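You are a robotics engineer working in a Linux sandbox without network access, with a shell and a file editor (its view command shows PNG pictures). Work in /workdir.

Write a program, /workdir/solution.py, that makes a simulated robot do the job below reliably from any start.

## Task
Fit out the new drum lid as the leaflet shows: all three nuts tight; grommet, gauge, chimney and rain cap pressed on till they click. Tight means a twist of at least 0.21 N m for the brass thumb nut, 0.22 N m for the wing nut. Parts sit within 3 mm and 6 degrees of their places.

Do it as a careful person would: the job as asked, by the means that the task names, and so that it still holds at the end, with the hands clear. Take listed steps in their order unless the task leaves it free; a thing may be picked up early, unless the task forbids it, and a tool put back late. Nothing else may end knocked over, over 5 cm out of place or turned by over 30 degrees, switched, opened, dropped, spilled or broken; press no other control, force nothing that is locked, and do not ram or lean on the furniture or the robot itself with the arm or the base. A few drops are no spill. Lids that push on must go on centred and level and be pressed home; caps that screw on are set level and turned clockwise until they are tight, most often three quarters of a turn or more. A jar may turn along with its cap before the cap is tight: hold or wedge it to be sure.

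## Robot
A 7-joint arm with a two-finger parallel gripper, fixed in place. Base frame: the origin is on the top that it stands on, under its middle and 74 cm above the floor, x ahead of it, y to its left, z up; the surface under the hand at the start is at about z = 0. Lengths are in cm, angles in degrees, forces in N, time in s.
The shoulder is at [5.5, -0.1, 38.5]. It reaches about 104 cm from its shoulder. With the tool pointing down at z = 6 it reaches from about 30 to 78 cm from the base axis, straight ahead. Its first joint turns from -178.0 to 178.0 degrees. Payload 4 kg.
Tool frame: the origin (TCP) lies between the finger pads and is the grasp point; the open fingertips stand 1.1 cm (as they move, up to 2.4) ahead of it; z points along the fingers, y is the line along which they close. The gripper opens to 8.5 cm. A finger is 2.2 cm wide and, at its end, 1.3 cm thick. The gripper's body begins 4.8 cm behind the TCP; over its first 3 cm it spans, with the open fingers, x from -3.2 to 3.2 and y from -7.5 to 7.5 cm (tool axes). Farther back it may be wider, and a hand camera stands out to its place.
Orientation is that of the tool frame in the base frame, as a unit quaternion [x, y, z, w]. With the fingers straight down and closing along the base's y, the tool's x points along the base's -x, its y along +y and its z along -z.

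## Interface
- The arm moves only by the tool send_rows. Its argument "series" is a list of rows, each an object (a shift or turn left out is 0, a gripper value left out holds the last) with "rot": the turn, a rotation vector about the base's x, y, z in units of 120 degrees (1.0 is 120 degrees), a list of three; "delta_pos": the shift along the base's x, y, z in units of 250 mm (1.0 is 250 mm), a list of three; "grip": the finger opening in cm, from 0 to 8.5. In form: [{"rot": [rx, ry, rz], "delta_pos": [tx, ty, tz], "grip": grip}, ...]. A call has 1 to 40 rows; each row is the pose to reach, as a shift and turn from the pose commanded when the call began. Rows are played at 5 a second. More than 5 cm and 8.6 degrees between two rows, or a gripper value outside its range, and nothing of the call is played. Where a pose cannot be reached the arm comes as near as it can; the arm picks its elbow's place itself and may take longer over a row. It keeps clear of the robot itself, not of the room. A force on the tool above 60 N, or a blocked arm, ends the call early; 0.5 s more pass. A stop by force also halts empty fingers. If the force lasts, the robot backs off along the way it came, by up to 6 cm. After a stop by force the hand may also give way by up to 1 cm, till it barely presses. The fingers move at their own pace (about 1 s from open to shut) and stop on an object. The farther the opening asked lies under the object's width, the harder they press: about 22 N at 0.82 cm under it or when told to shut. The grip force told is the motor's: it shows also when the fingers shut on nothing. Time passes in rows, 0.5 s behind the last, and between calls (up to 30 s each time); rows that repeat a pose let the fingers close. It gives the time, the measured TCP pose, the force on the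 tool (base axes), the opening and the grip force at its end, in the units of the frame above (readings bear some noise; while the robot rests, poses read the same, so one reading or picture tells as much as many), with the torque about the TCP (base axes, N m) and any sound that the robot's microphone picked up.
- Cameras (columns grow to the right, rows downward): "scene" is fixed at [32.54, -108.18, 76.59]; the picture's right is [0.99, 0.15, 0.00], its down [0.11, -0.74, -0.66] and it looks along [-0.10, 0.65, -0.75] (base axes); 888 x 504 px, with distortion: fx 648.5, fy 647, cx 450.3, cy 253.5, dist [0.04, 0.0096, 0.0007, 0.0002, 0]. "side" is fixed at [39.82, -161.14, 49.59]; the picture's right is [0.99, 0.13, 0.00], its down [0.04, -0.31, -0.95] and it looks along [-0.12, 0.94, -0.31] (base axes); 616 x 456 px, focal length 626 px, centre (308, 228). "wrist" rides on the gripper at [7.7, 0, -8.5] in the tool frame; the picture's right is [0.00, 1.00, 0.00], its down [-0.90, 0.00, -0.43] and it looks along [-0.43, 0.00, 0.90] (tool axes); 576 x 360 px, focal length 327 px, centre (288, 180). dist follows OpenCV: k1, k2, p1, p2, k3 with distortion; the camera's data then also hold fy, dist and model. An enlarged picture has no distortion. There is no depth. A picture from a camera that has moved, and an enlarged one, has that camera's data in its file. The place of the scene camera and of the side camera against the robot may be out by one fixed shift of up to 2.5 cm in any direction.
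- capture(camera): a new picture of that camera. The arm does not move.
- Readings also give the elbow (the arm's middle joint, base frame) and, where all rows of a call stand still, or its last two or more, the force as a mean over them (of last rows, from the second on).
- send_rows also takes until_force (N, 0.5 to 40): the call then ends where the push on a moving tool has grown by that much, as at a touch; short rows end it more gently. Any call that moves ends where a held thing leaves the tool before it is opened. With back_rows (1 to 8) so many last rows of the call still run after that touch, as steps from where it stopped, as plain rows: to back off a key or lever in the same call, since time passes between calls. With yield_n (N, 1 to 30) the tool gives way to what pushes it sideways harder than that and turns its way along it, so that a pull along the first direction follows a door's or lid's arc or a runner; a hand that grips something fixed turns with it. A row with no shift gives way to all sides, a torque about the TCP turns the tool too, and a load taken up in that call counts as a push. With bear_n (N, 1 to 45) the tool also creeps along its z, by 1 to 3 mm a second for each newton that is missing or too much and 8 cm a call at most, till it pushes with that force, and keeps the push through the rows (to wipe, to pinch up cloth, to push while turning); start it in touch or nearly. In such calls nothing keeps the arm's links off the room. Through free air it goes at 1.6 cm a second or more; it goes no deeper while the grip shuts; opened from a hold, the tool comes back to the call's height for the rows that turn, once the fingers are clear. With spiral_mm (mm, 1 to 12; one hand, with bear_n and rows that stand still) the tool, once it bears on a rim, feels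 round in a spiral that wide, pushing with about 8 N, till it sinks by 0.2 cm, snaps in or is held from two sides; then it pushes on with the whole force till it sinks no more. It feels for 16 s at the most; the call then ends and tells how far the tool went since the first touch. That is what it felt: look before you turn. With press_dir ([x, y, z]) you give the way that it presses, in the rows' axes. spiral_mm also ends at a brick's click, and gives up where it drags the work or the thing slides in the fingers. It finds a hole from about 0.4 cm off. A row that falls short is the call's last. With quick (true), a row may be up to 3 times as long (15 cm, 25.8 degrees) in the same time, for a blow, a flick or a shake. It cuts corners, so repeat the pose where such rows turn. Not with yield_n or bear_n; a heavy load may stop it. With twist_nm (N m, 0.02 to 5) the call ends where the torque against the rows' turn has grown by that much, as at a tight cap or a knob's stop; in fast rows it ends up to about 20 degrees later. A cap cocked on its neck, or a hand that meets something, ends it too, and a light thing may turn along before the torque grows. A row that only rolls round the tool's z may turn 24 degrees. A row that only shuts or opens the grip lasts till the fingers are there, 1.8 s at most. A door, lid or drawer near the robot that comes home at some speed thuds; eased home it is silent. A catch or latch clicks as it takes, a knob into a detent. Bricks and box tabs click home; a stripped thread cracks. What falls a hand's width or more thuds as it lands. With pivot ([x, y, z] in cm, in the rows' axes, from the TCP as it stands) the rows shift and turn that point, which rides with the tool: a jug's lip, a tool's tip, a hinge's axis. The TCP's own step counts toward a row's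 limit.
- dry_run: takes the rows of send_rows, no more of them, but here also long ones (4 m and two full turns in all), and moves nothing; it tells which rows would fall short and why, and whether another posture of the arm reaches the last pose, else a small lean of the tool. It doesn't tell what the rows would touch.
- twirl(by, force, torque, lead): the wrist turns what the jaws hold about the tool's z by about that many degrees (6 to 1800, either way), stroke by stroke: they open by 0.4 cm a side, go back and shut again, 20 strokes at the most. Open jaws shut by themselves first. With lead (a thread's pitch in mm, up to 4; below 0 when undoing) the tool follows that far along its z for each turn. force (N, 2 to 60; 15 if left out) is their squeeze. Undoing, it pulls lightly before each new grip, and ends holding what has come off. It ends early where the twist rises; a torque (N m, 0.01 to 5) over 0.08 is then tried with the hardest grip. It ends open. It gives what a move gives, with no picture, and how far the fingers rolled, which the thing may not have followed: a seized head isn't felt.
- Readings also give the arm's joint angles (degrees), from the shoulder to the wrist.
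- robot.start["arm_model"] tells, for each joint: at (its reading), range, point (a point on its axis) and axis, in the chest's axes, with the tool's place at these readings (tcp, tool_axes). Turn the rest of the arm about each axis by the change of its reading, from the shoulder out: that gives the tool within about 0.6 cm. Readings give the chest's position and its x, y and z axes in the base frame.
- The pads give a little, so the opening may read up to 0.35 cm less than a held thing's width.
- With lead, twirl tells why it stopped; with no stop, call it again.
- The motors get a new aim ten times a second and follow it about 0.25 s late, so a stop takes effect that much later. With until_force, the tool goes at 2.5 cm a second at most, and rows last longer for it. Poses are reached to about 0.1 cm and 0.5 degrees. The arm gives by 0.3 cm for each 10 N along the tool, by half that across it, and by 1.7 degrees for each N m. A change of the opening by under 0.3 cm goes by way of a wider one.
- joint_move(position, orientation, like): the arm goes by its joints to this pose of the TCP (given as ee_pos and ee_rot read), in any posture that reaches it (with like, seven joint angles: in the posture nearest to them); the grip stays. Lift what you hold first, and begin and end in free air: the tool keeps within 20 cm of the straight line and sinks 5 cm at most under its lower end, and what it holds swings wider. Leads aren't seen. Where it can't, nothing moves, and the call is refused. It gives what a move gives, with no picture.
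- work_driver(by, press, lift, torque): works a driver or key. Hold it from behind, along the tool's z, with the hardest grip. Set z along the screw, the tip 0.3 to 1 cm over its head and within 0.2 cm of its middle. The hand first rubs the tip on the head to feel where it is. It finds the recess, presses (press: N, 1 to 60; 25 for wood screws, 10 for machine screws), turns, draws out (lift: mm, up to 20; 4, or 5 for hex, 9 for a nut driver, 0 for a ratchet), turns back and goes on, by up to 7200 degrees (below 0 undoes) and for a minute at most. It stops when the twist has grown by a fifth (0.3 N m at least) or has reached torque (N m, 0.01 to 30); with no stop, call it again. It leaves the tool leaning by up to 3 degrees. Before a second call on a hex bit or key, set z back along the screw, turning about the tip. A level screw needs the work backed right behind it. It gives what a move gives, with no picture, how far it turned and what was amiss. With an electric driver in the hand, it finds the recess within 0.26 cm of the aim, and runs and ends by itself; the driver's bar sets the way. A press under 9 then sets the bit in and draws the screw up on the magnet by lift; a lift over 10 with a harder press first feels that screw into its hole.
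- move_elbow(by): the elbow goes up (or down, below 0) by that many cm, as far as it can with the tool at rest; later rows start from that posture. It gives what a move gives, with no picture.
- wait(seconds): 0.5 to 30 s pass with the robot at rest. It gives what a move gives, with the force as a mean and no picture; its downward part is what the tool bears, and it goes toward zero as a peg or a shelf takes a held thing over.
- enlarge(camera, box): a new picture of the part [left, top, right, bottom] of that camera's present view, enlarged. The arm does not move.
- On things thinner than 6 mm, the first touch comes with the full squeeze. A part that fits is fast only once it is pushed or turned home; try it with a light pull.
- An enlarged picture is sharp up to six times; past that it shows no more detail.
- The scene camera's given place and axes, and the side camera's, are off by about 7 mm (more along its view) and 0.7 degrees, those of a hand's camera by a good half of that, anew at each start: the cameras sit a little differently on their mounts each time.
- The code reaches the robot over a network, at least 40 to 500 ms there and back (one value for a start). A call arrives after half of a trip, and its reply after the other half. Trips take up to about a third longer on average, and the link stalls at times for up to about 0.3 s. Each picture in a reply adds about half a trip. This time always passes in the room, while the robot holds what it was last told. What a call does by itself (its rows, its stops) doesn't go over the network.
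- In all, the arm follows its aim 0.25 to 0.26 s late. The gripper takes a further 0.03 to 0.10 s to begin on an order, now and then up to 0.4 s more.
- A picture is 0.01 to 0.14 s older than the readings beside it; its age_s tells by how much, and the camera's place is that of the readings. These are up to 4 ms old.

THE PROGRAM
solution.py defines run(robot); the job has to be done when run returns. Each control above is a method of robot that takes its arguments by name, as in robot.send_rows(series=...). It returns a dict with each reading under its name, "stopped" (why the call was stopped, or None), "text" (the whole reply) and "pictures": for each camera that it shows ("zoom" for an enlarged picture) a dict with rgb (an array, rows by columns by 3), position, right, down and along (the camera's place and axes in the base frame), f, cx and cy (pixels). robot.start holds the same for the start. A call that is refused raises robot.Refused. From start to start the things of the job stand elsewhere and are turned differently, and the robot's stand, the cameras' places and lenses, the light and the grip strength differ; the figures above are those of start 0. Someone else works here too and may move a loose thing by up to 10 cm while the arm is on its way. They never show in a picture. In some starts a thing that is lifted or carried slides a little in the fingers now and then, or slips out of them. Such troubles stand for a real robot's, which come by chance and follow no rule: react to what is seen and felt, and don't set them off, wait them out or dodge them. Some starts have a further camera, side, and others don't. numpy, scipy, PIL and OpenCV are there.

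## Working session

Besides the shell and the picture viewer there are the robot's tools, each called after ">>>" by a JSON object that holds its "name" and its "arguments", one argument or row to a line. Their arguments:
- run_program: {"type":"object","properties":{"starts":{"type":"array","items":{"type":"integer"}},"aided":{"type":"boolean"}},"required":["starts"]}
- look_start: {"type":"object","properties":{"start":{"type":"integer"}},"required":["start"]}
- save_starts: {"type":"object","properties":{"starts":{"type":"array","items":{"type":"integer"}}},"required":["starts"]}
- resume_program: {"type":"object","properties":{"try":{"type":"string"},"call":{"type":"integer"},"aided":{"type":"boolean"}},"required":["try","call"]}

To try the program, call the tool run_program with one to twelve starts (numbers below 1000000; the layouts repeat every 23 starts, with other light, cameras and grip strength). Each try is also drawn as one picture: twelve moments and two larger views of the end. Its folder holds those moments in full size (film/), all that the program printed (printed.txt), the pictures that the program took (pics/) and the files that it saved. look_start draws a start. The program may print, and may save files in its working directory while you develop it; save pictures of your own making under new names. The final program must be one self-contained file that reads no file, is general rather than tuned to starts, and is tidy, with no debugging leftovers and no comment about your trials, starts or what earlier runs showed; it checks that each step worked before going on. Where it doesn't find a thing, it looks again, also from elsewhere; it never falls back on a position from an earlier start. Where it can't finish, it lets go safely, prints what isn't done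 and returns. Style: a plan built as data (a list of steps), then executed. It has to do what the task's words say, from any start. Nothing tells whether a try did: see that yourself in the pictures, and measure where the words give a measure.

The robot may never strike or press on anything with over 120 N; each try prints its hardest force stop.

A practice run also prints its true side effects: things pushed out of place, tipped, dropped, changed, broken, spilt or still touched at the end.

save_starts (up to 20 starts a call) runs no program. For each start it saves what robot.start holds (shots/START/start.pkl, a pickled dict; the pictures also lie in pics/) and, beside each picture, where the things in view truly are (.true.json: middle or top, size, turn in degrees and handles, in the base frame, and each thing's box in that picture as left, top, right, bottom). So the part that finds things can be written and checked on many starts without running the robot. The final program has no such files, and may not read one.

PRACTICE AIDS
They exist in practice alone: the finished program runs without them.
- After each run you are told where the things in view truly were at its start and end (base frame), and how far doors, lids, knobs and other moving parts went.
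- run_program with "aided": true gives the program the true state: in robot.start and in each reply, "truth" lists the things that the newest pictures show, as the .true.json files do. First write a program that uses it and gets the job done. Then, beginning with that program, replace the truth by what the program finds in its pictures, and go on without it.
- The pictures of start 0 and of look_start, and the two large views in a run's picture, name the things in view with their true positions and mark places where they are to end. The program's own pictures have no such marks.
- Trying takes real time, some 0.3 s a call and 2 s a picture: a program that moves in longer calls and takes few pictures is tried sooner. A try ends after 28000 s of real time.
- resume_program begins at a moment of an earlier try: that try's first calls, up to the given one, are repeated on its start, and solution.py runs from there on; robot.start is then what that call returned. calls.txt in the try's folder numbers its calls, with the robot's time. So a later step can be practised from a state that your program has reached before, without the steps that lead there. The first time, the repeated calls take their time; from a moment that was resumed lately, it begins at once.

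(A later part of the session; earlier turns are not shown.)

```bash
cd /workdir/dev; cat p3_vision.py
```

```text
# ------------------------------------------------------------------ vision

# The share of a thing's outline that a picture has to bear out.
CONVINCING = 0.45
# Hue range (degrees), saturation range and brightness range, the last against the picture's median.
COLOURS = {
    "black": ((-180, 180), (0.0, 0.35), (0.0, 0.9)),
    "steel": ((-180, 180), (0.0, 0.25), (0.0, 9.0)),
    "print": ((-180, 180), (0.0, 0.3), (0.7, 9.0)),
    "wood": ((15, 45), (0.25, 0.7), (0.7, 9.0)),
    "brown": ((-10, 24), (0.2, 0.8), (0.3, 1.5)),
    "brass": ((36, 70), (0.12, 1.0), (0.4, 9.0)),
    "copper": ((12, 34), (0.6, 1.0), (0.5, 9.0)),
    "blue": ((-170, -120), (0.35, 1.0), (0.2, 9.0)),
    "red": ((-15, 14), (0.5, 1.0), (0.4, 9.0)),
}


def sample(image, pixels):
    return cv2.remap(image, pixels.astype(np.float32), None, cv2.INTER_LINEAR)


class Camera:
    """What is learnt about a camera: how it sits on its mount, and its colour cast."""

    def __init__(self):
        self.mount, self.cast = np.zeros(6), np.ones(3, np.float32)


class View:
    """One picture, with the hand's pose and opening if the fingers may show in it."""

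    def __init__(self, picture, camera, hand=None):
        self.camera, self.hand, self.image = camera, hand, np.asarray(picture["rgb"], np.float32)
        axes = np.array([picture["right"], picture["down"], picture["along"]], float).T
        self.nominal = Pose(picture["position"], Rotation.from_matrix(axes).as_matrix())
        self.focal = np.array([picture["f"], picture.get("fy", picture["f"])], float)
        self.centre = np.array([picture["cx"], picture["cy"]], float) - 0.5
        self.barrel = np.array(picture.get("dist", [0, 0]), float)[:2]
        self.brightness = float(np.median(self.image.max(axis=2)))

    @property
    def pose(self):
        return self.nominal @ Pose(self.camera.mount[:3], turn(self.camera.mount[3:]))

    def project(self, points):
        local = self.pose.local(points)
        flat = local[..., :2] / np.maximum(local[..., 2:], 0.1)
        square = np.minimum((flat ** 2).sum(axis=-1, keepdims=True), 1.0)
        return flat * (1 + self.barrel[0] * square + self.barrel[1] * square ** 2) * self.focal + self.centre

    def pixel_size(self, points):
        return np.maximum(self.pose.local(points)[..., 2], 0.1) / self.focal[0]

    def shows(self, points):
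        """Which points lie within the picture and clear of the fingers."""
        pixels = self.project(points)
        seen = ((pixels > 3) & (pixels < np.array(self.image.shape[1::-1]) - 4)).all(axis=-1)
        if self.hand:
            tool, opening = self.hand
            eye, local = tool.local(self.pose.place), tool.local(points)
            for x in (-1.2, 0.0, 1.2):
                share = (eye[0] - x) / np.maximum(eye[0] - local[..., 0], 1e-6)
                _, y, z = np.moveaxis(eye + share[..., None] * (local - eye), -1, 0)
                seen &= (share > 1) | (z > fingertip(opening) + 0.1) | (abs(y) < opening / 2 - 0.05)
        return seen

    def normals(self, points, directions):
        along = unit(self.project(points + 0.01 * directions) - self.project(points))
        return np.stack([-along[:, 1], along[:, 0]], axis=1)

    def coloured(self, rgb, colour):
        """Which of the picture's values have the named colour."""
        hue, saturation, value = np.moveaxis(cv2.cvtColor(rgb / self.camera.cast, cv2.COLOR_RGB2HSV), -1, 0)
        levels = zip((wrap(hue), saturation, value / self.brightness), COLOURS[colour])
        return np.all([(low <= level) & (level <= high) for level, (low, high) in levels], axis=0)

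    def colouring(self, body):
        """The share of the body's area that has its colour."""
        specks = body.pose(body.shape.specks)
        seen = self.shows(specks)
        tinted = self.coloured(sample(self.image, self.project(specks)[None]), body.shape.colour)[0]
        return float((tinted & seen).sum() / max(1, seen.sum()))

    def match(self, body, window, others):
        """For each visible edge point: the point, its normal, the edge found near it and that edge's strength."""
        points, directions = body.outline(self.pose.place, others)
        seen = self.shows(points)
        points, directions = points[seen], directions[seen]
        pixels, normals = self.project(points), self.normals(points, directions)
        if len(points) == 0:
            return points, normals, pixels, np.zeros(0)
        step = np.maximum(window / self.pixel_size(points), 2.0)[:, None] / 8
        across = pixels[:, None] + (step * np.arange(-14, 15))[..., None] * normals[:, None]
        along = (np.maximum(step, 0.7) * normals[:, ::-1] * [1, -1])[:, None]
        strip = np.mean([sample(self.image, across + k * along) for k in (-2, -1, 0, 1, 2)], axis=0)
        blur = max(1.2, 0.6 / float(np.median(step)))
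        slope = ndimage.gaussian_filter1d(strip, blur, axis=1, order=1)
        contrast = length(slope) * blur * 1.45 / (strip.mean(axis=(1, 2))[:, None] + 30)
        before, here, after = contrast[:, 5:-7], contrast[:, 6:-6], contrast[:, 7:-5]
        strength = np.where((here >= before) & (here > after), here ** 2 / (here ** 2 + 0.05 ** 2), 0.0)
        best = (strength * np.exp(-(np.arange(-8, 9) / 8) ** 2)).argmax(axis=1)
        before, here, after, strength = (a[np.arange(len(best)), best] for a in (before, here, after, strength))
        offset = best - 8 + np.clip((before - after) / (2 * (before - 2 * here + after) - 1e-9), -1, 1)
        return points, normals, pixels + offset[:, None] * step * normals, strength


class Patch:
    """A square of a view, laid level: per cell an edge's doubled direction and whether a colour is present."""

    def __init__(self, view, colour, centre, half, grain):
        self.eye, self.z = view.pose.place, centre[2]
        self.grain, self.corner = max(grain, 0.8 * float(view.pixel_size(centre))), centre[:2] - half
        x, y = np.meshgrid(*(low + np.arange(0, 2 * half, self.grain) for low in self.corner))
        points = np.dstack([x, y, np.full_like(x, self.z)])
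        image = sample(cv2.GaussianBlur(view.image, (0, 0), 0.5 * self.grain / view.pixel_size(centre)),
                       view.project(points))
        dx, dy = (cv2.Sobel(np.log(image + 30), -1, *order) / 8 for order in ((1, 0), (0, 1)))
        xx, yy, xy = ((a * b).mean(axis=2) for a, b in ((dx, dx), (dy, dy), (dx, dy)))
        edges = np.dstack([xx - yy, 2 * xy]) / (xx + yy + 0.035 ** 2)[..., None]
        present = view.coloured(image, colour)
        if colour == "print":
            present = 3.0 * present * ndimage.gaussian_filter(length(edges), 3)
        maps = np.dstack([edges, present]) * view.shows(points)[..., None]
        self.maps = cv2.GaussianBlur(maps.astype(np.float32), (0, 0), 0.8)

    def cells(self, points):
        share = (self.eye[2] - self.z) / np.maximum(self.eye[2] - points[..., 2:], 1.0)
        return (self.eye[:2] + (points - self.eye)[..., :2] * share - self.corner) / self.grain

    def blank(self, body):
        """Wipe out the cells in which a known body shows."""
        hull = cv2.convexHull(np.round(self.cells(body.skin())).astype(np.int32))
        cv2.fillConvexPoly(self.maps, hull, (0, 0, 0))
        cv2.polylines(self.maps, [hull], True, (0, 0, 0), 3)

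    def stencil(self, body):
        """The cells in which the body should show, and what each of their channels counts."""
        points, directions = body.outline(self.eye)
        u, v = unit(self.cells(points + 0.01 * directions) - self.cells(points)).T
        specks = body.pose(body.shape.specks)
        weights = np.vstack([np.stack([v * v - u * u, -2 * u * v, 0 * u], axis=1) / (len(points) + 20),
                             np.tile([0, 0, 0.3 / len(specks)], (len(specks), 1))])
        return self.cells(np.vstack([points, specks])), weights

    def score(self, body):
        cells, weights = self.stencil(body)
        return float((sample(self.maps, cells[None])[0] * weights).sum())

    def slide(self, body, reach):
        """Slide the body level by up to reach cm. Gives the best score and the body there."""
        cells, weights = self.stencil(body)
        cells = np.round(cells).astype(int)
        stride = self.grain * (self.eye[2] - body.middle[2]) / (self.eye[2] - self.z)
        margin, low, size = int(np.ceil(reach / stride)), cells.min(axis=0), np.ptp(cells, axis=0) + 1
        template = np.zeros((size[1], size[0], 3), np.float32)
        np.add.at(template, tuple((cells - low).T[::-1]), weights)
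        window = cv2.warpAffine(self.maps, np.float32([[1, 0, margin - low[0]], [0, 1, margin - low[1]]]),
                                tuple(int(n) for n in size + 2 * margin), flags=cv2.INTER_NEAREST)
        _, score, _, spot = cv2.minMaxLoc(cv2.matchTemplate(window, template, cv2.TM_CCORR))
        return score, body.at(body.pose.shifted(at_height((np.array(spot) - margin) * stride, 0)))


def refine(views, body, leeway, others=(), frame=np.eye(3), windows=(0.3, 0.2, 0.12, 0.08, 0.06), mount_leeway=None):
    """Fit the body's pose to the edges in the views. Gives the share of its outline that is borne out, and the body.

    leeway tells how far it may shift along and turn about the frame's axes. With mount_leeway
    the camera's seat on its mount is fitted as well.
    """
    camera, pivot = views[0].camera, body.middle
    mount = camera.mount.copy()
    spread = np.array([*leeway, *(mount_leeway or [0] * 6)], float)
    free = np.flatnonzero(spread)

    def placed(state):
        change = np.zeros(12)
        change[free] = state * spread[free]
        camera.mount = mount + change[6:]
        return body.pose.turned(frame @ change[3:6], pivot).shifted(frame @ change[:3])

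    def misses(state):
        motion = placed(state) @ matched.inverse()
        return np.concatenate([((view.project(motion(points)) - found) * normals).sum(axis=1)
                               for view, (points, normals, found, _) in zip(views, matches)])

    state = np.zeros(len(free))
    for window in windows:
        matched = placed(state)
        matches = [view.match(body.at(matched), window, others) for view in views]
        strength = np.concatenate([match[3] for match in matches])
        if len(strength) < 12:
            return 0.0, body
        size = np.concatenate([view.pixel_size(match[0]) for view, match in zip(views, matches)])
        noise = np.hypot(0.3, 0.015 / size)
        for _ in range(3):
            miss = misses(state)
            slopes = np.stack([misses(state + 1e-4 * e) - miss for e in np.eye(len(state))], axis=1) * 1e4
            tolerance = np.maximum(noise, window / 4 / size)
            weight = strength / (1 + (miss / tolerance) ** 2) / noise ** 2 * min(1.0, 40 * len(views) / len(miss))
            state = state - np.linalg.solve((slopes.T * weight) @ slopes + np.eye(len(state)),
                                            slopes.T @ (weight * miss) + state)
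    quality = np.mean(strength * np.exp(-0.5 * (misses(state) / (1.5 * noise)) ** 2))
    return float(quality), body.at(placed(state))


def resting(shape, axes, support):
    """The shape turned to the axes, with its middle over the support point and its lowest point level with it."""
    lowest = (shape.skin @ axes[2]).min()
    return Body(shape, Pose(support - at_height(axes @ shape.middle, lowest), axes))


def upright_postures(shape):
    step, period = np.clip(60 / shape.size, 5, 20), {DISC: 90, GAUGE: 0}.get(shape, shape.period)
    return [spin(angle) for angle in np.arange(0, period or 1, step)]


def any_postures(shape):
    """The ways a part may stand or, after a fall, lie."""
    upright = upright_postures(shape)
    if shape is BAR:
        return [axes @ pitch(slope) @ turn([roll, 0, 0])
                for axes in upright for slope in (-14, 0, 14) for roll in (0, 45, 90, 135)]
    twists = {WING_NUT: (0, 60, 90, 120), DISC: (0, 22, 45, 68)}.get(shape, (0,))
    tilts = (20, 40, 65, 90) if shape.reversible else (20, 40, 65, 90, 112, 135, 160, 180)
    return upright + [spin(heading) @ pitch(tilt) @ spin(twist) for tilt in tilts for twist in twists
                      for heading in np.linspace(0, 360, 1 + int(20 * np.sin(np.radians(tilt))), endpoint=False)]


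def scan(view, shape, postures, centre, radius, grain, ground=None, known=()):
    """The likeliest places and postures of the shape resting within the radius of the centre, best first."""
    patch = Patch(view, shape.colour, centre + UP * min(shape.high[2], 5.0), radius + shape.size, grain)
    for body in known:
        if body.shape not in (LID, BOARD):
            patch.blank(body)
    height = view.pose.place[2] - centre[2]
    count = int(np.ceil(radius / max(2.0, 3 * grain * height / shape.high[2], 0.25 * shape.size)))
    offsets = (2 * np.arange(count) + 1 - count) * radius / count
    anchors = np.array([centre + [x, y, 0] for x in offsets for y in offsets])
    if ground:
        anchors[:, 2] = ground.height(anchors)
    finds = [patch.slide(resting(shape, axes, anchor), radius / count + grain)
             for anchor in anchors if view.shows(anchor) or count < 3 for axes in postures]
    finds = spread_out(finds, 60, 60 if count < 3 else 15)
    return [body for _, body in ranked([patch.slide(body, 4 * grain) for _, body in finds])]


def ranked(finds):
    return sorted(finds, key=lambda find: -find[0])


def spread_out(finds, count, each):
    """So many of the best finds, with no more than each of them at one place."""
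    kept = []
    for score, body in ranked(finds):
        if sum(length(body.middle - other.middle) < min(0.7 * body.shape.size, 4.0) for _, other in kept) < each:
            kept.append((score, body))
        if len(kept) == count:
            break
    return kept


def alike(a, b):
    """Whether two poses of a shape are nearly the same."""
    return (length(a.middle - b.middle) < 0.3 * a.shape.size
            and angle_between(a.pose.axes[:, 2], b.pose.axes[:, 2]) < 15
            and (a.shape not in (BAR, WING_NUT) or abs(a.pose.axes[:, 0] @ b.pose.axes[:, 0]) > 0.96))


def credit(views, body, others):
    """How much a fit counts: less for a body that is largely hidden or of the wrong colour, nothing for a known one."""
    if any(shape is body.shape and length(pose(shape.middle) - body.middle) < 1.0
           for other in others for shape, pose in other.pieces()):
        return 0.0
    shown = max(view.shows(body.outline(view.pose.place, others)[0]).sum() / len(body.outline(view.pose.place)[0])
                for view in views)
    tinted = max(view.colouring(body) for view in views)
    return min(1.0, shown / 0.75) ** 2 * min(1.0, 0.3 + 3 * tinted)


def polish(views, body, others, window):
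    """Fit a body whose pose is roughly known. One that is about level is taken as level unless that fits worse."""
    windows, twist = np.geomspace(window, 0.06, 6), 10 if body.shape.period else 0
    fits = [refine(views, body, [0.6, 0.6, 0.6, 10, 10, twist], others, body.pose.axes, windows)]
    start = min(body, fits[0][1], key=lambda body: abs(wrap(body.pose.tilt, 180)))
    if abs(wrap(start.pose.tilt, 180)) < 25:
        level = start.at(start.pose.levelled(start.middle))
        quality, level = refine(views, level, [0.6, 0.6, 0.6, 0, 0, twist], others, windows=windows)
        fits.append((1.1 * quality, level))
    return ranked([(quality * credit(views, fit, others), fit) for quality, fit in fits])[0]


def pin_down(views, guesses, ground, others, grain, keep, each):
    """Settle the height of the guesses, which stem from the first view, fit the best few to both views and rank them."""
    eye, raised, tried = views[0].pose.place, [], []
    for guess in guesses:
        if len(tried) == 5 * keep or any(alike(guess, earlier) for earlier in tried):
            continue
        tried.append(guess)
        first, second = (Patch(view, guess.shape.colour, guess.middle, guess.shape.size + 3, grain) for view in views)
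        ray, floor = (eye - guess.middle) / (eye - guess.middle)[2], guess.lowest[2]
        along = [guess.at(guess.pose.shifted(ray * rise)) for rise in np.arange(-floor, max(6.0 - floor, 2.0), 0.3)]
        score, body = ranked([(second.score(body) - 0.005 * length(body.middle - guess.middle), body)
                              for body in [guess, *along] if body is guess or not ground.buries(body)])[0]
        raised.append((score + first.score(body), body))
    return ranked([polish(views, body, others, 4 * grain) for _, body in spread_out(raised, keep, each)])


def seek(views, shape, postures, centre, radius, ground, others, keep, hunches=()):
    """Scan one view and, if nothing convincing turns up there, the other. Gives the fitted finds, best first."""
    finds = []
    for pair in (views, views[::-1]):
        guesses = scan(pair[0], shape, postures, centre, radius, 0.1, ground, others)
        finds = ranked(finds + pin_down(pair, [*hunches, *guesses], ground, others, 0.1, keep, 3))
        if finds[0][0] > CONVINCING:
            break
    return finds


def orient(views, body):
    """Turn a round body about its axis till its marks agree best with the views."""
    patches = [Patch(view, body.shape.colour, body.middle, body.shape.size, 0.04) for view in views]
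    twins = [body.at(body.pose.spun(angle)) for angle in range(0, 360, 3)]
    return max(twins, key=lambda twin: sum(patch.score(twin) for patch in patches))


def place_tab(views, disc):
    """Tell by its tab how the disc is turned; if no tab shows, it lies upside down."""
    faces = [disc.pose, disc.pose.flipped(0.3)]
    poses = [face.spun(angle) for face in faces if face.tilt < 110 for angle in (0, 90, 180, 270)]
    quality, tab = ranked([refine(views, Body(TAB, pose), [0.02] * 3 + [0] * 3, [disc.at(pose)], windows=(0.1, 0.06))
                           for pose in poses])[0]
    return disc.at(tab.pose if quality > 0.14 else max(faces, key=lambda face: face.tilt))


def place_stem(views, body):
    """Tell by its stem which way up the body is; if no stem shows, it is underneath."""
    stem, head = STEMS[body.shape]

    def support(twin):
        quality = refine(views, Body(stem, twin.pose), [0.05] * 3 + [0] * 3, [twin], windows=(0.15, 0.1, 0.06))[0]
        return max(quality, 0.15 if twin.pose.tilt < 50 else 0.0)
    return max(body, body.at(body.pose.flipped(2 * head)), key=support)


def recognise(views, guess, others):
    """Polish a guess and, where its outline leaves that open, find out which way up it is or how it is turned."""
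    quality, body = polish(views, guess, others, 0.4)
    closer_look = {DISC: place_tab, GAUGE: orient, WING_NUT: orient, THUMB_NUT: place_stem, GROMMET: place_stem}
    if quality > 0.3 and body.shape in closer_look:
        again, body = polish(views, closer_look[body.shape](views, body), others, 0.15)
        quality = max(quality, again)
    return quality, body
```

```bash
cd /workdir/dev; cat p4_arm.py
```

```text
# ------------------------------------------------------------------ the arm

WIDE_OPEN = 8.5
NO_LOAD = np.zeros((0, 3))


def cuboids(boxes, step):
    """Points on the faces of boxes, given by their x, y and z ranges, and of their mirror images across y = 0."""
    faces = []
    for box in boxes:
        ticks = [np.linspace(low, high, int((high - low) / step) + 2) for low, high in box]
        for k in range(3):
            faces.append(np.stack(np.meshgrid(*ticks[:k], box[k], *ticks[k + 1:]), axis=-1).reshape(-1, 3))
    return np.vstack([*faces, np.vstack(faces) * [1, -1, 1]])


@lru_cache
def hand_model(opening):
    """Points on the fingers, and on the linkage, palm, camera and wrist, in the tool frame."""
    tip, inner = fingertip(opening), opening / 2
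    fingers = cuboids([((-1.1, 1.1), (inner, inner + 1.3), (tip - 2.0, tip)),
                       ((-1.1, 1.1), (inner, inner + 2.2), (tip - 4.5, tip - 2.0))], 0.4)
    bulk = cuboids([((-2.0, 2.0), (0, max(inner + 3.5, 6.0)), (-4.8, tip - 4.5)),
                    ((-3.2, 3.2), (0, 7.5), (-7.8, -4.8)),
                    ((-4.7, 9.5), (0, 4.7), (-12.0, -7.3)),
                    ((-4.7, 4.7), (0, 4.7), (-36.0, -12.0))], 1.5)
    return fingers, bulk


class Relief:
    """How high things stand over each spot of the table, with their outlines grown by a little, more or much."""
    CELL, COUNT = 0.2, 700

    def __init__(self, bodies):
        self.corner = bodies[0].pose.place[:2] - self.CELL * self.COUNT / 2
        heights = np.zeros((self.COUNT, self.COUNT), np.float32)
        for body in bodies:
            skin = body.skin()
            np.maximum.at(heights, self.cells(skin), skin[:, 2].astype(np.float32))
        self.maps = [cv2.dilate(heights, cv2.getStructuringElement(cv2.MORPH_ELLIPSE, (n, n))) for n in (3, 11, 27)]

    def cells(self, points):
        return tuple(np.clip((points[..., :2] - self.corner) / self.CELL, 0, self.COUNT - 1).astype(int).T)

    def height(self, points, growth=0):
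        return self.maps[growth][self.cells(points)]

    def gap(self, points, growth=0):
        return float((points[:, 2] - self.height(points, growth)).min())

    def room(self, points):
        """For points at one height, how far it is from each to where the surface is at another."""
        return self.CELL * ndimage.distance_transform_edt(abs(self.maps[0] - points[0, 2]) < 0.1)[self.cells(points)]

    def buries(self, body):
        specks = body.pose(body.shape.specks)
        return np.mean(specks[:, 2] < self.height(specks) - 0.3) > 0.15

    def clearances(self, tool, opening):
        """How much lower the fingers, and the rest of the hand, could go without touching."""
        fingers, bulk = hand_model(opening)
        return self.gap(tool(fingers)), self.gap(tool(bulk), 1) - 0.4

    def headroom(self, tool, opening, load=NO_LOAD):
        """How far the hand has to rise before it may travel."""
        return max(0.0, 2.0 - self.gap(tool(np.vstack([*hand_model(opening), load])), 2))


class Arm:
    """Moves, forces and pictures. pose is the tool's pose as measured, aim the one last commanded."""

    def __init__(self, robot):
        self.robot, self.state, self.sounds = robot, dict(robot.start), []
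        self.holding, self.load, self.empty_below = False, NO_LOAD, 0.0
        model, chest = robot.start["arm_model"], robot.start["chest position"]
        _, self.shoulder, _, elbow, _, wrist, _ = np.add(model["point"], chest)
        self.links = length(np.diff([self.shoulder, elbow, wrist, np.add(model["tcp"], chest)], axis=0))
        self.camera = Camera()
        self.sight = View(robot.start["pictures"]["wrist"], self.camera)
        self.eye, self.aim = self.pose.inverse() @ self.sight.nominal, self.pose

    @property
    def pose(self):
        return Pose(self.state["ee_pos"], Rotation.from_quat(self.state["ee_rot"]).as_matrix())

    @property
    def opening(self):
        return float(np.clip(round(self.state["grip_width"], 1), 0.0, WIDE_OPEN))

    @property
    def clicked(self):
        """Whether a joint was heard to snap shut, and not to pop open since."""
        return [sound for sound in self.sounds if sound in ("snap", "pop")][-1:] == ["snap"]

    def azimuth(self, point):
        return bearing(point - self.shoulder)

    def posture(self, tool):
        """With the elbow up: the wrist's distance from the shoulder, and its twist, bend and roll."""
        upper, fore, hand = self.links
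        wrist = tool.place - hand * tool.axes[:, 2] - self.shoulder
        span, side = length(wrist), unit(np.cross(UP, wrist))
        along = np.clip((upper ** 2 + span ** 2 - fore ** 2) / (2 * span), -upper, upper)
        forearm = unit(wrist) * (span - along) - np.cross(unit(wrist), side) * np.sqrt(upper ** 2 - along ** 2)
        hinge = unit(np.cross(forearm, tool.axes[:, 2]))
        roll = bearing([-hinge @ tool.axes[:, 1], hinge @ tool.axes[:, 0]])
        return span, angle_between(hinge, side), angle_between(forearm, tool.axes[:, 2]), roll

    def strain(self, tool):
        """How awkward a pose is for the arm; infinite if it is out of reach."""
        span, twist, bend, roll = self.posture(tool)
        if not 26.3 < span < 71.5 or twist > 110 or not 4 < bend < 110 or abs(roll) > 150:
            return np.inf
        excess = [(29 - span) / 2, (span - 69.5) / 2, (twist - 70) / 30, (18 - bend) / 10, (bend - 95) / 10, (abs(roll) - 90) / 40]
        return float(np.maximum(excess, 0).sum())

    def act(self, control, **arguments):
        """Use a control. Gives the reason why it stopped, if it did."""
        try:
            reply = getattr(self.robot, control)(**arguments)
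        except self.robot.Refused as refusal:
            raise Trouble(f"a move was refused: {refusal}") from refusal
        self.state.update(reply)
        self.sounds += str(reply.get("heard", "")).replace(",", " ").split()
        self.aim, stopped = self.pose, reply["stopped"] or ""
        if self.holding and ("left the tool" in stopped or self.opening < self.empty_below):
            self.holding, self.load = False, NO_LOAD
            raise Trouble("the part slipped out of the fingers")
        if any("out of reach" in key for key in reply):
            raise Trouble("a pose was out of reach")
        return stopped

    def follow(self, poses, grip=None, **limit):
        """Go through the poses. Tells whether the limit on force or twist ended the move."""
        for first in range(0, len(poses), 40):
            batch = poses[first:first + 40]
            rows = [{"delta_pos": ((pose.place - self.aim.place) / 25).tolist(),
                     "rot": (rotvec_of(pose.axes @ self.aim.axes.T) / 120).tolist(),
                     **({} if grip is None else {"grip": float(grip)})} for pose in batch]
            stopped = self.act("send_rows", series=rows, **limit)
            if stopped and not limit:
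                raise Trouble(f"the arm was stopped: {stopped}")
            if stopped:
                return True
            self.aim = batch[-1].blended(self.pose, 0.25)
        return False

    def move(self, goal, step=3.0, grip=None):
        self.follow([*self.aim.towards(goal, step), goal], grip)

    def settle(self, goal):
        """Move to a near pose and correct what is left over."""
        for _ in range(4):
            self.move(goal, 1.0)
            if length((self.pose.place - goal.place)[:2]) < 0.06:
                return

    def feel(self, goal, step, force):
        """Move straight to the goal or to a touch. Tells whether it was a touch."""
        way = unit(goal.place - self.aim.place)
        touched = self.follow([*self.aim.towards(goal, step), goal], until_force=force)
        if touched:
            self.aim = goal.shifted(way * ((self.pose.place - goal.place) @ way))
        return touched

    def twist(self, angle, step, torque=None):
        """Roll the hand clockwise about its own axis. Tells whether the twist rose by the torque."""
        start, count = self.aim, int(np.ceil(abs(angle) / step))
        poses = [start.spun(angle * k / count) for k in range(1, count + 1)]
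        stopped = self.follow(poses, **({"twist_nm": torque} if torque else {}))
        if stopped:
            self.aim = Pose(start.place, self.pose.axes)
        return stopped

    def force(self):
        self.follow([self.aim] * 3)
        return np.array(self.state["mean force"])

    @property
    def torque(self):
        """The torque with which the hand twists clockwise."""
        return -float(self.pose.axes[:, 2] @ self.state["wrist_torque"])

    def grip(self, opening):
        self.holding, self.load = False, NO_LOAD
        self.follow([self.aim] * 2, grip=min(opening, WIDE_OPEN))

    def hold(self, load):
        """Note that the fingers hold something, given as points in the tool frame."""
        self.holding, self.load, self.empty_below = True, load, min(0.5, self.opening / 3)

    def route(self, start, goal):
        """Poses from start to goal along which the wrist stays within its range of roll."""
        ends = []
        for pose, roll in ((start, self.state["joint angles"][6]), (goal, self.posture(goal)[3])):
            lean = swing(-UP, pose.axes[:, 2])
            yaw = bearing(turn(-lean) @ pose.axes[:, 0]) - self.azimuth(pose.place)
            ends.append([*pose.place, *lean, roll + wrap(yaw - roll)])
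        change = np.diff(ends, axis=0)[0]
        count = int(max(length(change[:3]) / 2.9, (length(change[3:6]) + abs(change[6]) + length(change[:2])) / 7)) + 2
        return [Pose(state[:3], turn(state[3:6]) @ tool_axes(state[6] + self.azimuth(state[:3])))
                for state in np.linspace(*ends, count)]

    def travel(self, goal, relief, grip=None):
        """Rise, cross over everything that is in the way and come down to the goal."""
        poses, openings = self.route(self.aim, goal), {self.opening, self.opening if grip is None else grip}
        heights = np.array([pose.place[2] + max(relief.headroom(pose, opening, self.load) for opening in openings)
                            for pose in poses])
        heights = np.minimum(np.maximum.accumulate(heights), np.maximum.accumulate(heights[::-1])[::-1])
        index = np.arange(len(poses))
        heights = (heights - 2.5 * abs(index - index[:, None])).max(axis=1)
        way = [Pose(at_height(pose.place, z), pose.axes) for pose, z in zip(poses, heights)]
        if heights[0] > self.aim.place[2] + 0.3:
            self.follow(self.aim.towards(way[0], 3.0))
        way = [self.aim, *way[1:], way[-1], goal]
        self.follow([*(pose for a, b in zip(way, way[1:]) for pose in a.towards(b, 4.0)), goal], grip)

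    def picture(self, point=None, half=0.0):
        """The hand camera's view, or an enlarged view that reaches half cm each way from the point."""
        if point is None:
            picture = self.robot.capture(camera="wrist")["pictures"]["wrist"]
        else:
            self.sight.nominal = self.pose @ self.eye
            size = np.array(self.sight.image.shape[1::-1], float)
            span = size * np.clip(2 * half / self.sight.pixel_size(point) / size[1], 1 / 6, 1.0)
            corner = np.clip(self.sight.project(point) - span / 2, 0, size - span)
            box = [int(v) for v in (*corner, *(corner + span))]
            picture = self.robot.enlarge(camera="wrist", box=box)["pictures"]["zoom"]
        return View(picture, self.camera, (self.pose, self.opening))
```

```bash
cd /workdir/dev; cat p5_job.py
```

```text
# ------------------------------------------------------------------ the workbench

# How far behind the leaflet's middle the hand may go; beyond that is the wall.
WALL = 7.0
# Where in the picture a point is to show, as the tangents of its angles to the right and downwards.
CENTRED, CLOSE_UP, OVERVIEW = [(0, 0)], [(-0.2, 0), (0.2, 0)], [(-0.14, -0.12), (0.14, -0.12)]
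PLAINEST_FIRST = [RAIN_CAP, BAR, DISC, GAUGE, GROMMET, THUMB_NUT, WASHER, CHIMNEY, WING_NUT, SPACER]


class Bench:
    """What is known of the things on the table, and the ways to look at them."""

    def __init__(self, arm):
        self.arm, self.lid, self.board, self.leaflet = arm, None, None, None
        self.holders, self.loose, self.leaflet_margin = [], [], 2.0

    def bodies(self, but=None):
        return [self.lid, *(part for part in self.loose if part is not but and part.pose)]

    def scenery(self, but=None):
        return [*self.bodies(but), self.board, self.leaflet]

    def relief(self, but=None):
        margin = self.leaflet.at(self.leaflet.pose @ Pose([0, -self.leaflet_margin, 0]))
        return Relief([*self.scenery(but), *self.holders, margin])

    def ground(self):
        return Relief([Body(LID_BLANK, self.lid.pose), self.board])

    def fit(self, part, seat):
        """From now on the part belongs to the lid."""
        self.loose.remove(part)
        part.pose = Pose(seat, spin(part.pose.yaw - self.lid.pose.yaw))
        self.lid.fitted.append(part)

    def unfit(self):
        """The part fitted last is loose again."""
        part = self.lid.fitted.pop()
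        part.pose = self.lid.pose @ part.pose
        self.loose.append(part)

    def near_wall(self, tool):
        return self.leaflet.pose.local(tool(hand_model(WIDE_OPEN)[1]))[:, 1].max() > WALL

    def stances(self, point, distance, relief, spots, heading):
        """The handiest tool poses from which the camera sees the point at these spots of its picture."""
        options = []
        for yaw in range(-60, 61, 20):
            for lean in range(-25, 46, 5):
                axes = tool_axes(self.arm.azimuth(point) + heading + yaw, lean)
                poses = [Pose(point - axes @ self.arm.eye(np.array([*spot, 1]) * distance), axes) for spot in spots]
                cost = abs(yaw) / 40 + abs(lean - 12) / 30 + max(self.arm.strain(pose) for pose in poses)
                options.append((cost, poses))
        for cost, poses in sorted(options, key=lambda option: option[0]):
            if cost < np.inf and not any(relief.headroom(pose, WIDE_OPEN, self.arm.load) or self.near_wall(pose)
                                         for pose in poses):
                return poses
        if distance < 50:
            return self.stances(point, distance + 5, relief, spots, heading)
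        raise NoRoom("there is no room to look from")

    def look(self, point, distance, spots, half=None, heading=0.0):
        """A view of the point for each of the spots, enlarged if half is given."""
        relief, views = self.relief(), []
        poses = self.stances(point, distance, relief, spots, heading)
        for pose in sorted(poses, key=lambda pose: length(pose.place - self.arm.pose.place)):
            self.arm.travel(pose, relief, None if self.arm.holding else WIDE_OPEN)
            views.append(self.arm.picture(point, half) if half else self.arm.picture())
        return views

    def survey(self, shapes):
        """Get the lay of the table from the scene camera, then measure it with the hand camera."""
        scene = View(self.arm.robot.start["pictures"]["scene"], Camera())
        for _ in range(3):
            self.lid = scan(scene, LID_BLANK, [np.eye(3)], at_height(self.arm.pose.place, 0), 60, 0.5)[0]
            hint = self.lid.pose.place
            self.board = scan(scene, BOARD, upright_postures(BOARD), hint, 45, 0.5)[0]
            self.leaflet = scan(scene, LEAFLET, upright_postures(LEAFLET)[::2], hint, 45, 0.7)[0]
            if self.find_lid():
                break
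            scene = View(self.arm.robot.capture(camera="scene")["pictures"]["scene"], Camera())
        else:
            raise Impasse("the lid was not found")
        views = self.calibrate()
        for body in (self.board, self.leaflet):
            body.pose = body.pose.shifted(self.lid.pose.place - hint)
        overview = self.look(self.board.middle, 43, OVERVIEW)
        self.measure_leaflet(views + overview)
        self.take_stock(shapes, overview)

    def find_lid(self):
        """Look for the lid from well above where it is thought to be. Tells whether it was found."""
        centre = at_height(self.lid.pose.place, 0)
        view, = self.look(centre + UP * LID_TOP, 33, CENTRED)
        lid = Body(LID)
        lid.fitted = self.lid.fitted
        patch = Patch(view, LID.colour, centre + UP * LID_TOP, 32, 0.2)
        score, lid = ranked([patch.slide(lid.at(Pose(centre, spin(yaw))), 13) for yaw in range(0, 360, 3)])[0]
        if score > 0.4:
            self.lid = refine([view], lid, [1, 1, 0, 0, 0, 3], windows=(1.0, 0.6, 0.3, 0.2))[1]
        return score > 0.4

    def calibrate(self):
        """Learn the hand camera's seat and colour cast from views of the lid. Gives the views."""
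        top = self.lid.pose(UP * LID_TOP)
        views = [self.look(top, distance, CENTRED, heading=heading)[0]
                 for heading, distance in ((0, 33), (-70, 33), (0, 21), (70, 33))]
        self.lid = refine(views, self.lid, [1, 1, 0.03, 0, 0, 3], mount_leeway=[0.5] * 6,
                          windows=(1.0, 0.7, 0.5, 0.3, 0.2, 0.12, 0.1))[1]
        paint = views[0].project(self.lid.pose(ring(11.5, LID_TOP)[:, :3]))
        grey = np.median(sample(views[0].image, paint[None])[0], axis=0)
        self.arm.camera.cast = (grey / grey.mean()).astype(np.float32)
        return views

    def measure_leaflet(self, views):
        """Fit the leaflet's edges; if that succeeds, the hand may go closer to it."""
        guesses = [self.leaflet.at(self.leaflet.pose @ Pose([x, y, 0], spin(yaw)))
                   for x, y, yaw in product((-3, 0, 3), (-2, 0, 2), (-3, 3))]
        quality, leaflet = ranked([refine(views, guess, [2, 2, 0, 0, 0, 4], windows=(2.0, 1.4, 1.0, 0.6, 0.3, 0.2))
                                   for guess in guesses])[0]
        if quality > CONVINCING:
            self.leaflet, self.leaflet_margin = leaflet, 0.4

    def take_stock(self, shapes, views):
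        """Find the board and the parts on it. A part that is not made out is left to be sought later."""
        board = scan(views[0], BOARD, upright_postures(BOARD), self.board.pose.place, 8, 0.3)[0]
        self.board = refine(views, board, [1, 1, 0, 0, 0, 3], windows=(1.0, 0.6, 0.3, 0.15))[1]
        for shape in sorted(shapes, key=PLAINEST_FIRST.index):
            quality, part = seek(views, shape, upright_postures(shape), self.board.pose(UP * 1.5), 20,
                                 self.ground(), self.bodies(), 2)[0]
            self.loose.append(part if quality > 0.35 else Body(shape))
            if quality > 0.35 and shape in HOLDERS and part.pose.place[2] > 0.8:
                self.holders.append(Body(HOLDERS[shape], part.pose.levelled(part.middle)))

    def follow_lid(self, views, others=()):
        """Bring the lid's pose up to date. Tells whether the views bear it out."""
        quality, lid = refine(views, self.lid, [0.4, 0.4, 0, 0, 0, 2], others, windows=(0.6, 0.4, 0.25, 0.15, 0.1, 0.07))
        if quality > 0.35:
            self.lid = lid
        return quality > 0.35

    def inspect(self, part, guess):
        """Take a close look at a guess. If the part is there, note its pose and give the views."""
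        shape, others, ground = part.shape, self.bodies(but=part), self.ground()
        views = self.look(guess.middle, max(22.0, 1.8 * shape.size), CLOSE_UP, 0.6 * shape.size + 1.5)
        quality, found = recognise(views, guess, others)
        if quality < CONVINCING + 0.1:
            foot = at_height(guess.middle, guess.lowest[2])
            grain = max(0.06, 0.015 * shape.size)
            guesses = scan(views[0], shape, any_postures(shape), foot, 2.0, grain, known=others)
            rival = pin_down(views, guesses, ground, others, grain, 6, 6)[0][1]
            quality, found = ranked([(quality, found), recognise(views, rival, others)])[0]
        if quality < CONVINCING or any(length(found.middle - other.middle) < 1.0 for other in others[1:]):
            return None
        sunk = -ground.gap(found.lowest[None])
        part.pose = found.pose.raised(sunk if 0 < sunk < 0.35 else 0.0)
        return views

    def locate(self, part, hunches):
        """Measure where the part is; if it is not where it was, seek it. Gives close views."""
        last = part.middle if part.pose else self.board.middle
        resting_there = part.pose and part.lowest[2] < self.relief(but=part).height(last, 1) + 1.5
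        guesses = [part.at(part.pose)] if resting_there else []
        for guess in chain(guesses, self.search(part, last, [part.at(pose) for pose in hunches])):
            with suppress(NoRoom):
                views = self.inspect(part, guess)
                if views:
                    return views
        raise Impasse("the part was not found")

    def search(self, part, last, hunches):
        """Look around where the part was last, then in ever wider circles. Yields guesses that deserve a close look."""
        part.pose, ground = None, self.ground()
        middle = (self.lid.middle + self.board.middle) / 2
        places = sorted([self.lid.middle, middle, self.board.middle], key=lambda place: length(place - last))
        places += [at_height(place, 0) for place in around(28, range(0, 360, 60), middle)
                   if self.leaflet.pose.local(at_height(place, 0))[1] < -10]
        for place, distance, radius in [(last, 34, 14), *((place, 40, 17) for place in places)]:
            centre, finds = at_height(place, ground.height(place)), []
            with suppress(NoRoom):
                finds = seek(self.look(centre, distance, OVERVIEW), part.shape, any_postures(part.shape), centre, radius,
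                             ground, self.scenery(), 6, hunches)
            yield from (guess for quality, guess in spread_out(finds, 2, 1) if quality > 0.3)
            if place is last and length((hunches[-1].middle - last)[:2]) < radius:
                yield hunches[-1]


# ------------------------------------------------------------------ grasps

@dataclass(frozen=True)
class Grip:
    """Where the pads take a part: its width there, the height on its axis, and how far the tips may go past that."""
    width: float
    height: float
    depth: float
    cost: float = 0.0
    headings: tuple = ()


GRIPS = {
    SPACER: [Grip(1.8, 1.4, 0.3), Grip(1.8, 2.0, 0.3, 2.0)],
    BAR: [Grip(2.6, 0.8, 0.6, 0.0, (0, 180))],
    THUMB_NUT: [Grip(2.85, 0.95, 0.6)],
    DISC: [Grip(7.4, 0.15, 0.35)],
    WASHER: [Grip(2.2, 0.2, 0.35)],
    WING_NUT: [Grip(1.45, 0.8, 0.6, 0.0, (0, 180)), Grip(3.8, 1.45, 0.7, 1.0, (90, 270))],
    GROMMET: [Grip(2.6, 1.4, 0.4), Grip(2.6, 1.65, 0.3, 2.0)],
    GAUGE: [Grip(4.6, 5.5, 0.7), Grip(0.36, 2.8, 0.6, 2.0)],
    CHIMNEY: [Grip(4.4, 5.0, 1.2)],
    RAIN_CAP: [Grip(5.6, 2.3, 1.5)],
}
# The tilts at which a part may be let go: it stays so, or it falls upright.
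RESTING_TILTS = {SPACER: (0, 25, 90), BAR: (0, 45, 90), THUMB_NUT: (0, 30, 90), DISC: (0, 35, 68), WASHER: (0, 40),
                 WING_NUT: (0, 20, 32, 90), GROMMET: (49, 90), GAUGE: (66, 90), CHIMNEY: (0, 20, 90), RAIN_CAP: (0, 30, 90)}
LEANS = [0, *(sign * lean for lean in (4, 8, 12, 16, 20, 25, *range(30, 180, 6)) for sign in (-1, 1)), 180]
STEEPEST_SLANT = 52
GAPE = 1.4


@dataclass
class Grasp:
    """A way to take a part that lies at a pose: hand is the tool's pose in the part's frame.

    A pinch takes the part anyhow, only to move it to where there is more room.
    """
    pose: Pose
    hand: Pose
    grip: Grip
    cost: float
    pinch: bool

    @property
    def opening(self):
        return min(self.grip.width + GAPE, WIDE_OPEN)

    def variants(self):
        """The same grasp going more or less deep, with the middle of the pads or with their sides."""
        return [replace(self, hand=self.hand @ Pose([slide, 0, self.grip.depth * share]),
                        cost=self.cost + 3 * (1 - share) + 3 * abs(slide))
                for slide in (0.0, -0.75, 0.75) for share in (1.0, 0.7, 0.4, 0.15)]


def slant(axes):
    return math.degrees(math.acos(min(1.0, max(-1.0, -axes[2, 2]))))


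class Planner:
    """Chooses how to take a part so that it can also be put where it is wanted."""

    def __init__(self, bench, part, tried):
        self.arm, self.bench, self.part, self.tried = bench.arm, bench, part, tried
        self.relief, self.emptied, self.efforts = bench.relief(), bench.relief(but=part), {}
        self.grasps = sorted([*self.square_grasps(), *self.pinches()], key=lambda grasp: grasp.cost)

    def grasp(self, pose, anchor, axes, grip, cost, pinch=False):
        """A grasp with the fingertips at the anchor. Each earlier attempt with the fingers there adds to its cost."""
        hand = Pose(anchor - axes[:, 2] * fingertip(grip.width), axes)
        tool = pose @ hand
        repeats = sum(length(tool.place - other.place) < 2.5 and abs(tool.axes[:, 1] @ other.axes[:, 1]) > 0.9
                      for other in self.tried)
        return Grasp(pose, hand, grip, cost + grip.cost + self.arm.strain(tool) + slant(tool.axes) / 15 + 3 * repeats, pinch)

    def square_grasps(self):
        """Grasps across the part's axis, in which the pads line it up."""
        shape, poses = self.part.shape, [self.part.pose]
        if shape.reversible:
            poses.append(self.part.pose.flipped(shape.high[2]))
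        for pose, grip in product(poses, GRIPS[shape]):
            level = bearing(pose.axes[2]) if 2 < pose.tilt < 178 else 0.0
            for heading, lean in product(grip.headings or level + np.arange(0, 360, 15), LEANS):
                axes = tool_axes(heading, lean)
                slope = abs(pose.axes[2] @ axes[:, 1])
                if slant(pose.axes @ axes) < STEEPEST_SLANT and slope < 0.45:
                    yield self.grasp(pose, UP * grip.height, axes, grip, 5 * slope)

    def pinches(self):
        """Grasps from all sides; best are those in which the pads meet the part opposite each other."""
        pose, skin = self.part.pose, self.part.skin()
        first = bearing(pose.axes[:, 0 if self.part.shape is BAR else 2])
        for heading in first + np.arange(0, 360, 22.5):
            frame = Pose(self.part.middle, spin(heading))
            band = frame.local(skin)
            band = band[abs(band[:, 0]) < 1.1]
            ends = [band[side * band[:, 1] > (side * band[:, 1]).max() - 0.05].mean(axis=0) for side in (-1, 1)]
            skew, width, _ = abs(ends[1] - ends[0])
            anchor = pose.local(frame(at_height(np.mean(ends, axis=0), min(end[2] for end in ends))))
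            grip = Grip(width, 0.0, min(0.4 * np.ptp(band[:, 2]), 1.2), 6.0)
            for lean in range(-48, 49, 12) if width < WIDE_OPEN - 1.2 and skew < 0.6 * width else ():
                yield self.grasp(pose, anchor, pose.axes.T @ tool_axes(heading, lean), grip, 30 * skew / width, True)

    def effort(self, grasp, pose, relief, slack=0.0):
        """What it costs to have the hand on the part at this pose and to rise from there; infinite if it cannot be.

        The fingers may land up to slack too early, where the part can fall the rest of the way.
        """
        tool = pose @ grasp.hand
        key = (relief, slack, grasp.opening, *np.rint(50 * np.append(tool.place, tool.axes)))
        if key not in self.efforts:
            fingers, bulk = np.minimum(relief.clearances(tool, grasp.opening),
                                       self.emptied.clearances(tool, grasp.grip.width)) + 0.05
            self.efforts[key] = np.inf
            if fingers > -slack and bulk > -min(slack, 0.3):
                rise = self.emptied.headroom(tool, grasp.opening, grasp.hand.local(self.part.shape.specks))
                strain = max(self.arm.strain(tool), self.arm.strain(tool.raised(rise + 1.0)))
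                self.efforts[key] = strain + 4 * max(0.0, -0.3 - fingers)
        return self.efforts[key]

    def best(self, targets, slack, limit):
        """The cheapest pair of a grasp and one of the (extra cost, pose) targets offered for it, or None."""
        best = None
        for approach in self.grasps:
            offers = [(extra + slant(pose.axes @ approach.hand.axes) / 15 + 1.5 * length((pose.axes - approach.pose.axes).ravel()) / 8 ** 0.5, pose)
                      for extra, pose in (targets(approach) if approach.cost < limit else ())
                      if slant(pose.axes @ approach.hand.axes) < STEEPEST_SLANT]
            for grasp in approach.variants() if offers else ():
                for extra, pose in offers:
                    cost = grasp.cost + extra
                    if cost < limit:
                        cost += self.effort(grasp, grasp.pose, self.relief) / 2
                    if cost < limit:
                        cost += self.effort(grasp, pose, self.emptied, slack)
                    if cost < limit:
                        best, limit = (grasp, pose), cost
        return best

    def direct(self, goal, turns, slack, limit):
        """Straight to the goal, turned about its axis by one of the (extra cost, angle) turns."""
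        targets = [(extra, goal.spun(angle)) for extra, angle in turns]
        return self.best(lambda grasp: () if grasp.pinch else targets, slack, limit)

    def free_spots(self):
        """The spots of the board with the most room around them."""
        grid = self.bench.board.pose([(x, y, 1.0) for x in range(-11, 12) for y in range(-13, 14)])
        spots = []
        for room, spot in ranked(zip(self.relief.room(grid), grid)):
            if room > self.part.shape.size / 2 + 0.6 and all(length(spot - other) > 3.5 for other in spots):
                spots.append(spot)
        return spots[:5]

    def stations(self):
        """Where the part may be put down and which way its top may point, with the cost of a steep grasp from there."""
        if self.part.shape is BAR:
            return [(0.0, holder.pose.place, holder.pose.yaw + side)
                    for holder in self.bench.holders if holder.shape is HOLDERS[BAR] for side in range(0, 360, 90)]
        stations = []
        for spot, side in product(self.free_spots(), range(90, 271, 45)):
            top = self.arm.azimuth(spot) + side
            axes = tool_axes(top + 180, 45)
            tool = Pose(spot + UP * 1.3 - 2.2 * axes[:, 2], axes)
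            blocked = min(self.emptied.clearances(tool, min(self.part.shape.size + GAPE, 6.0))) < 0
            stations.append((8.0 if blocked else min(self.arm.strain(tool), 8.0), spot, top))
        return stations

    def layover(self):
        """To a free spot on the board, as upright as can be and else so that it is easy to take again."""
        shape, stations = self.part.shape, self.stations()

        def targets(grasp):
            jaws = grasp.hand.axes[:, 1]
            hinge = bearing(jaws if abs(jaws[2]) < 0.2 else np.cross(grasp.pose.axes[2], UP))
            tilted = [pitch(sign * tilt) @ spin(90 - hinge) for tilt in RESTING_TILTS[shape] for sign in (-1, 1)]
            for axes in [grasp.pose.axes, *tilted]:
                tilt = Pose(axes=axes).tilt
                facing = bearing(axes[:, 2] if 5 < tilt < 175 else -(axes @ grasp.hand.axes)[:, 0])
                for cost, spot, top in stations if slant(axes @ grasp.hand.axes) < STEEPEST_SLANT else ():
                    yield tilt / 4 + cost * (tilt > 45), resting(shape, spin(top - facing) @ axes, spot).pose
        return self.best(targets, 1.0, np.inf)
```

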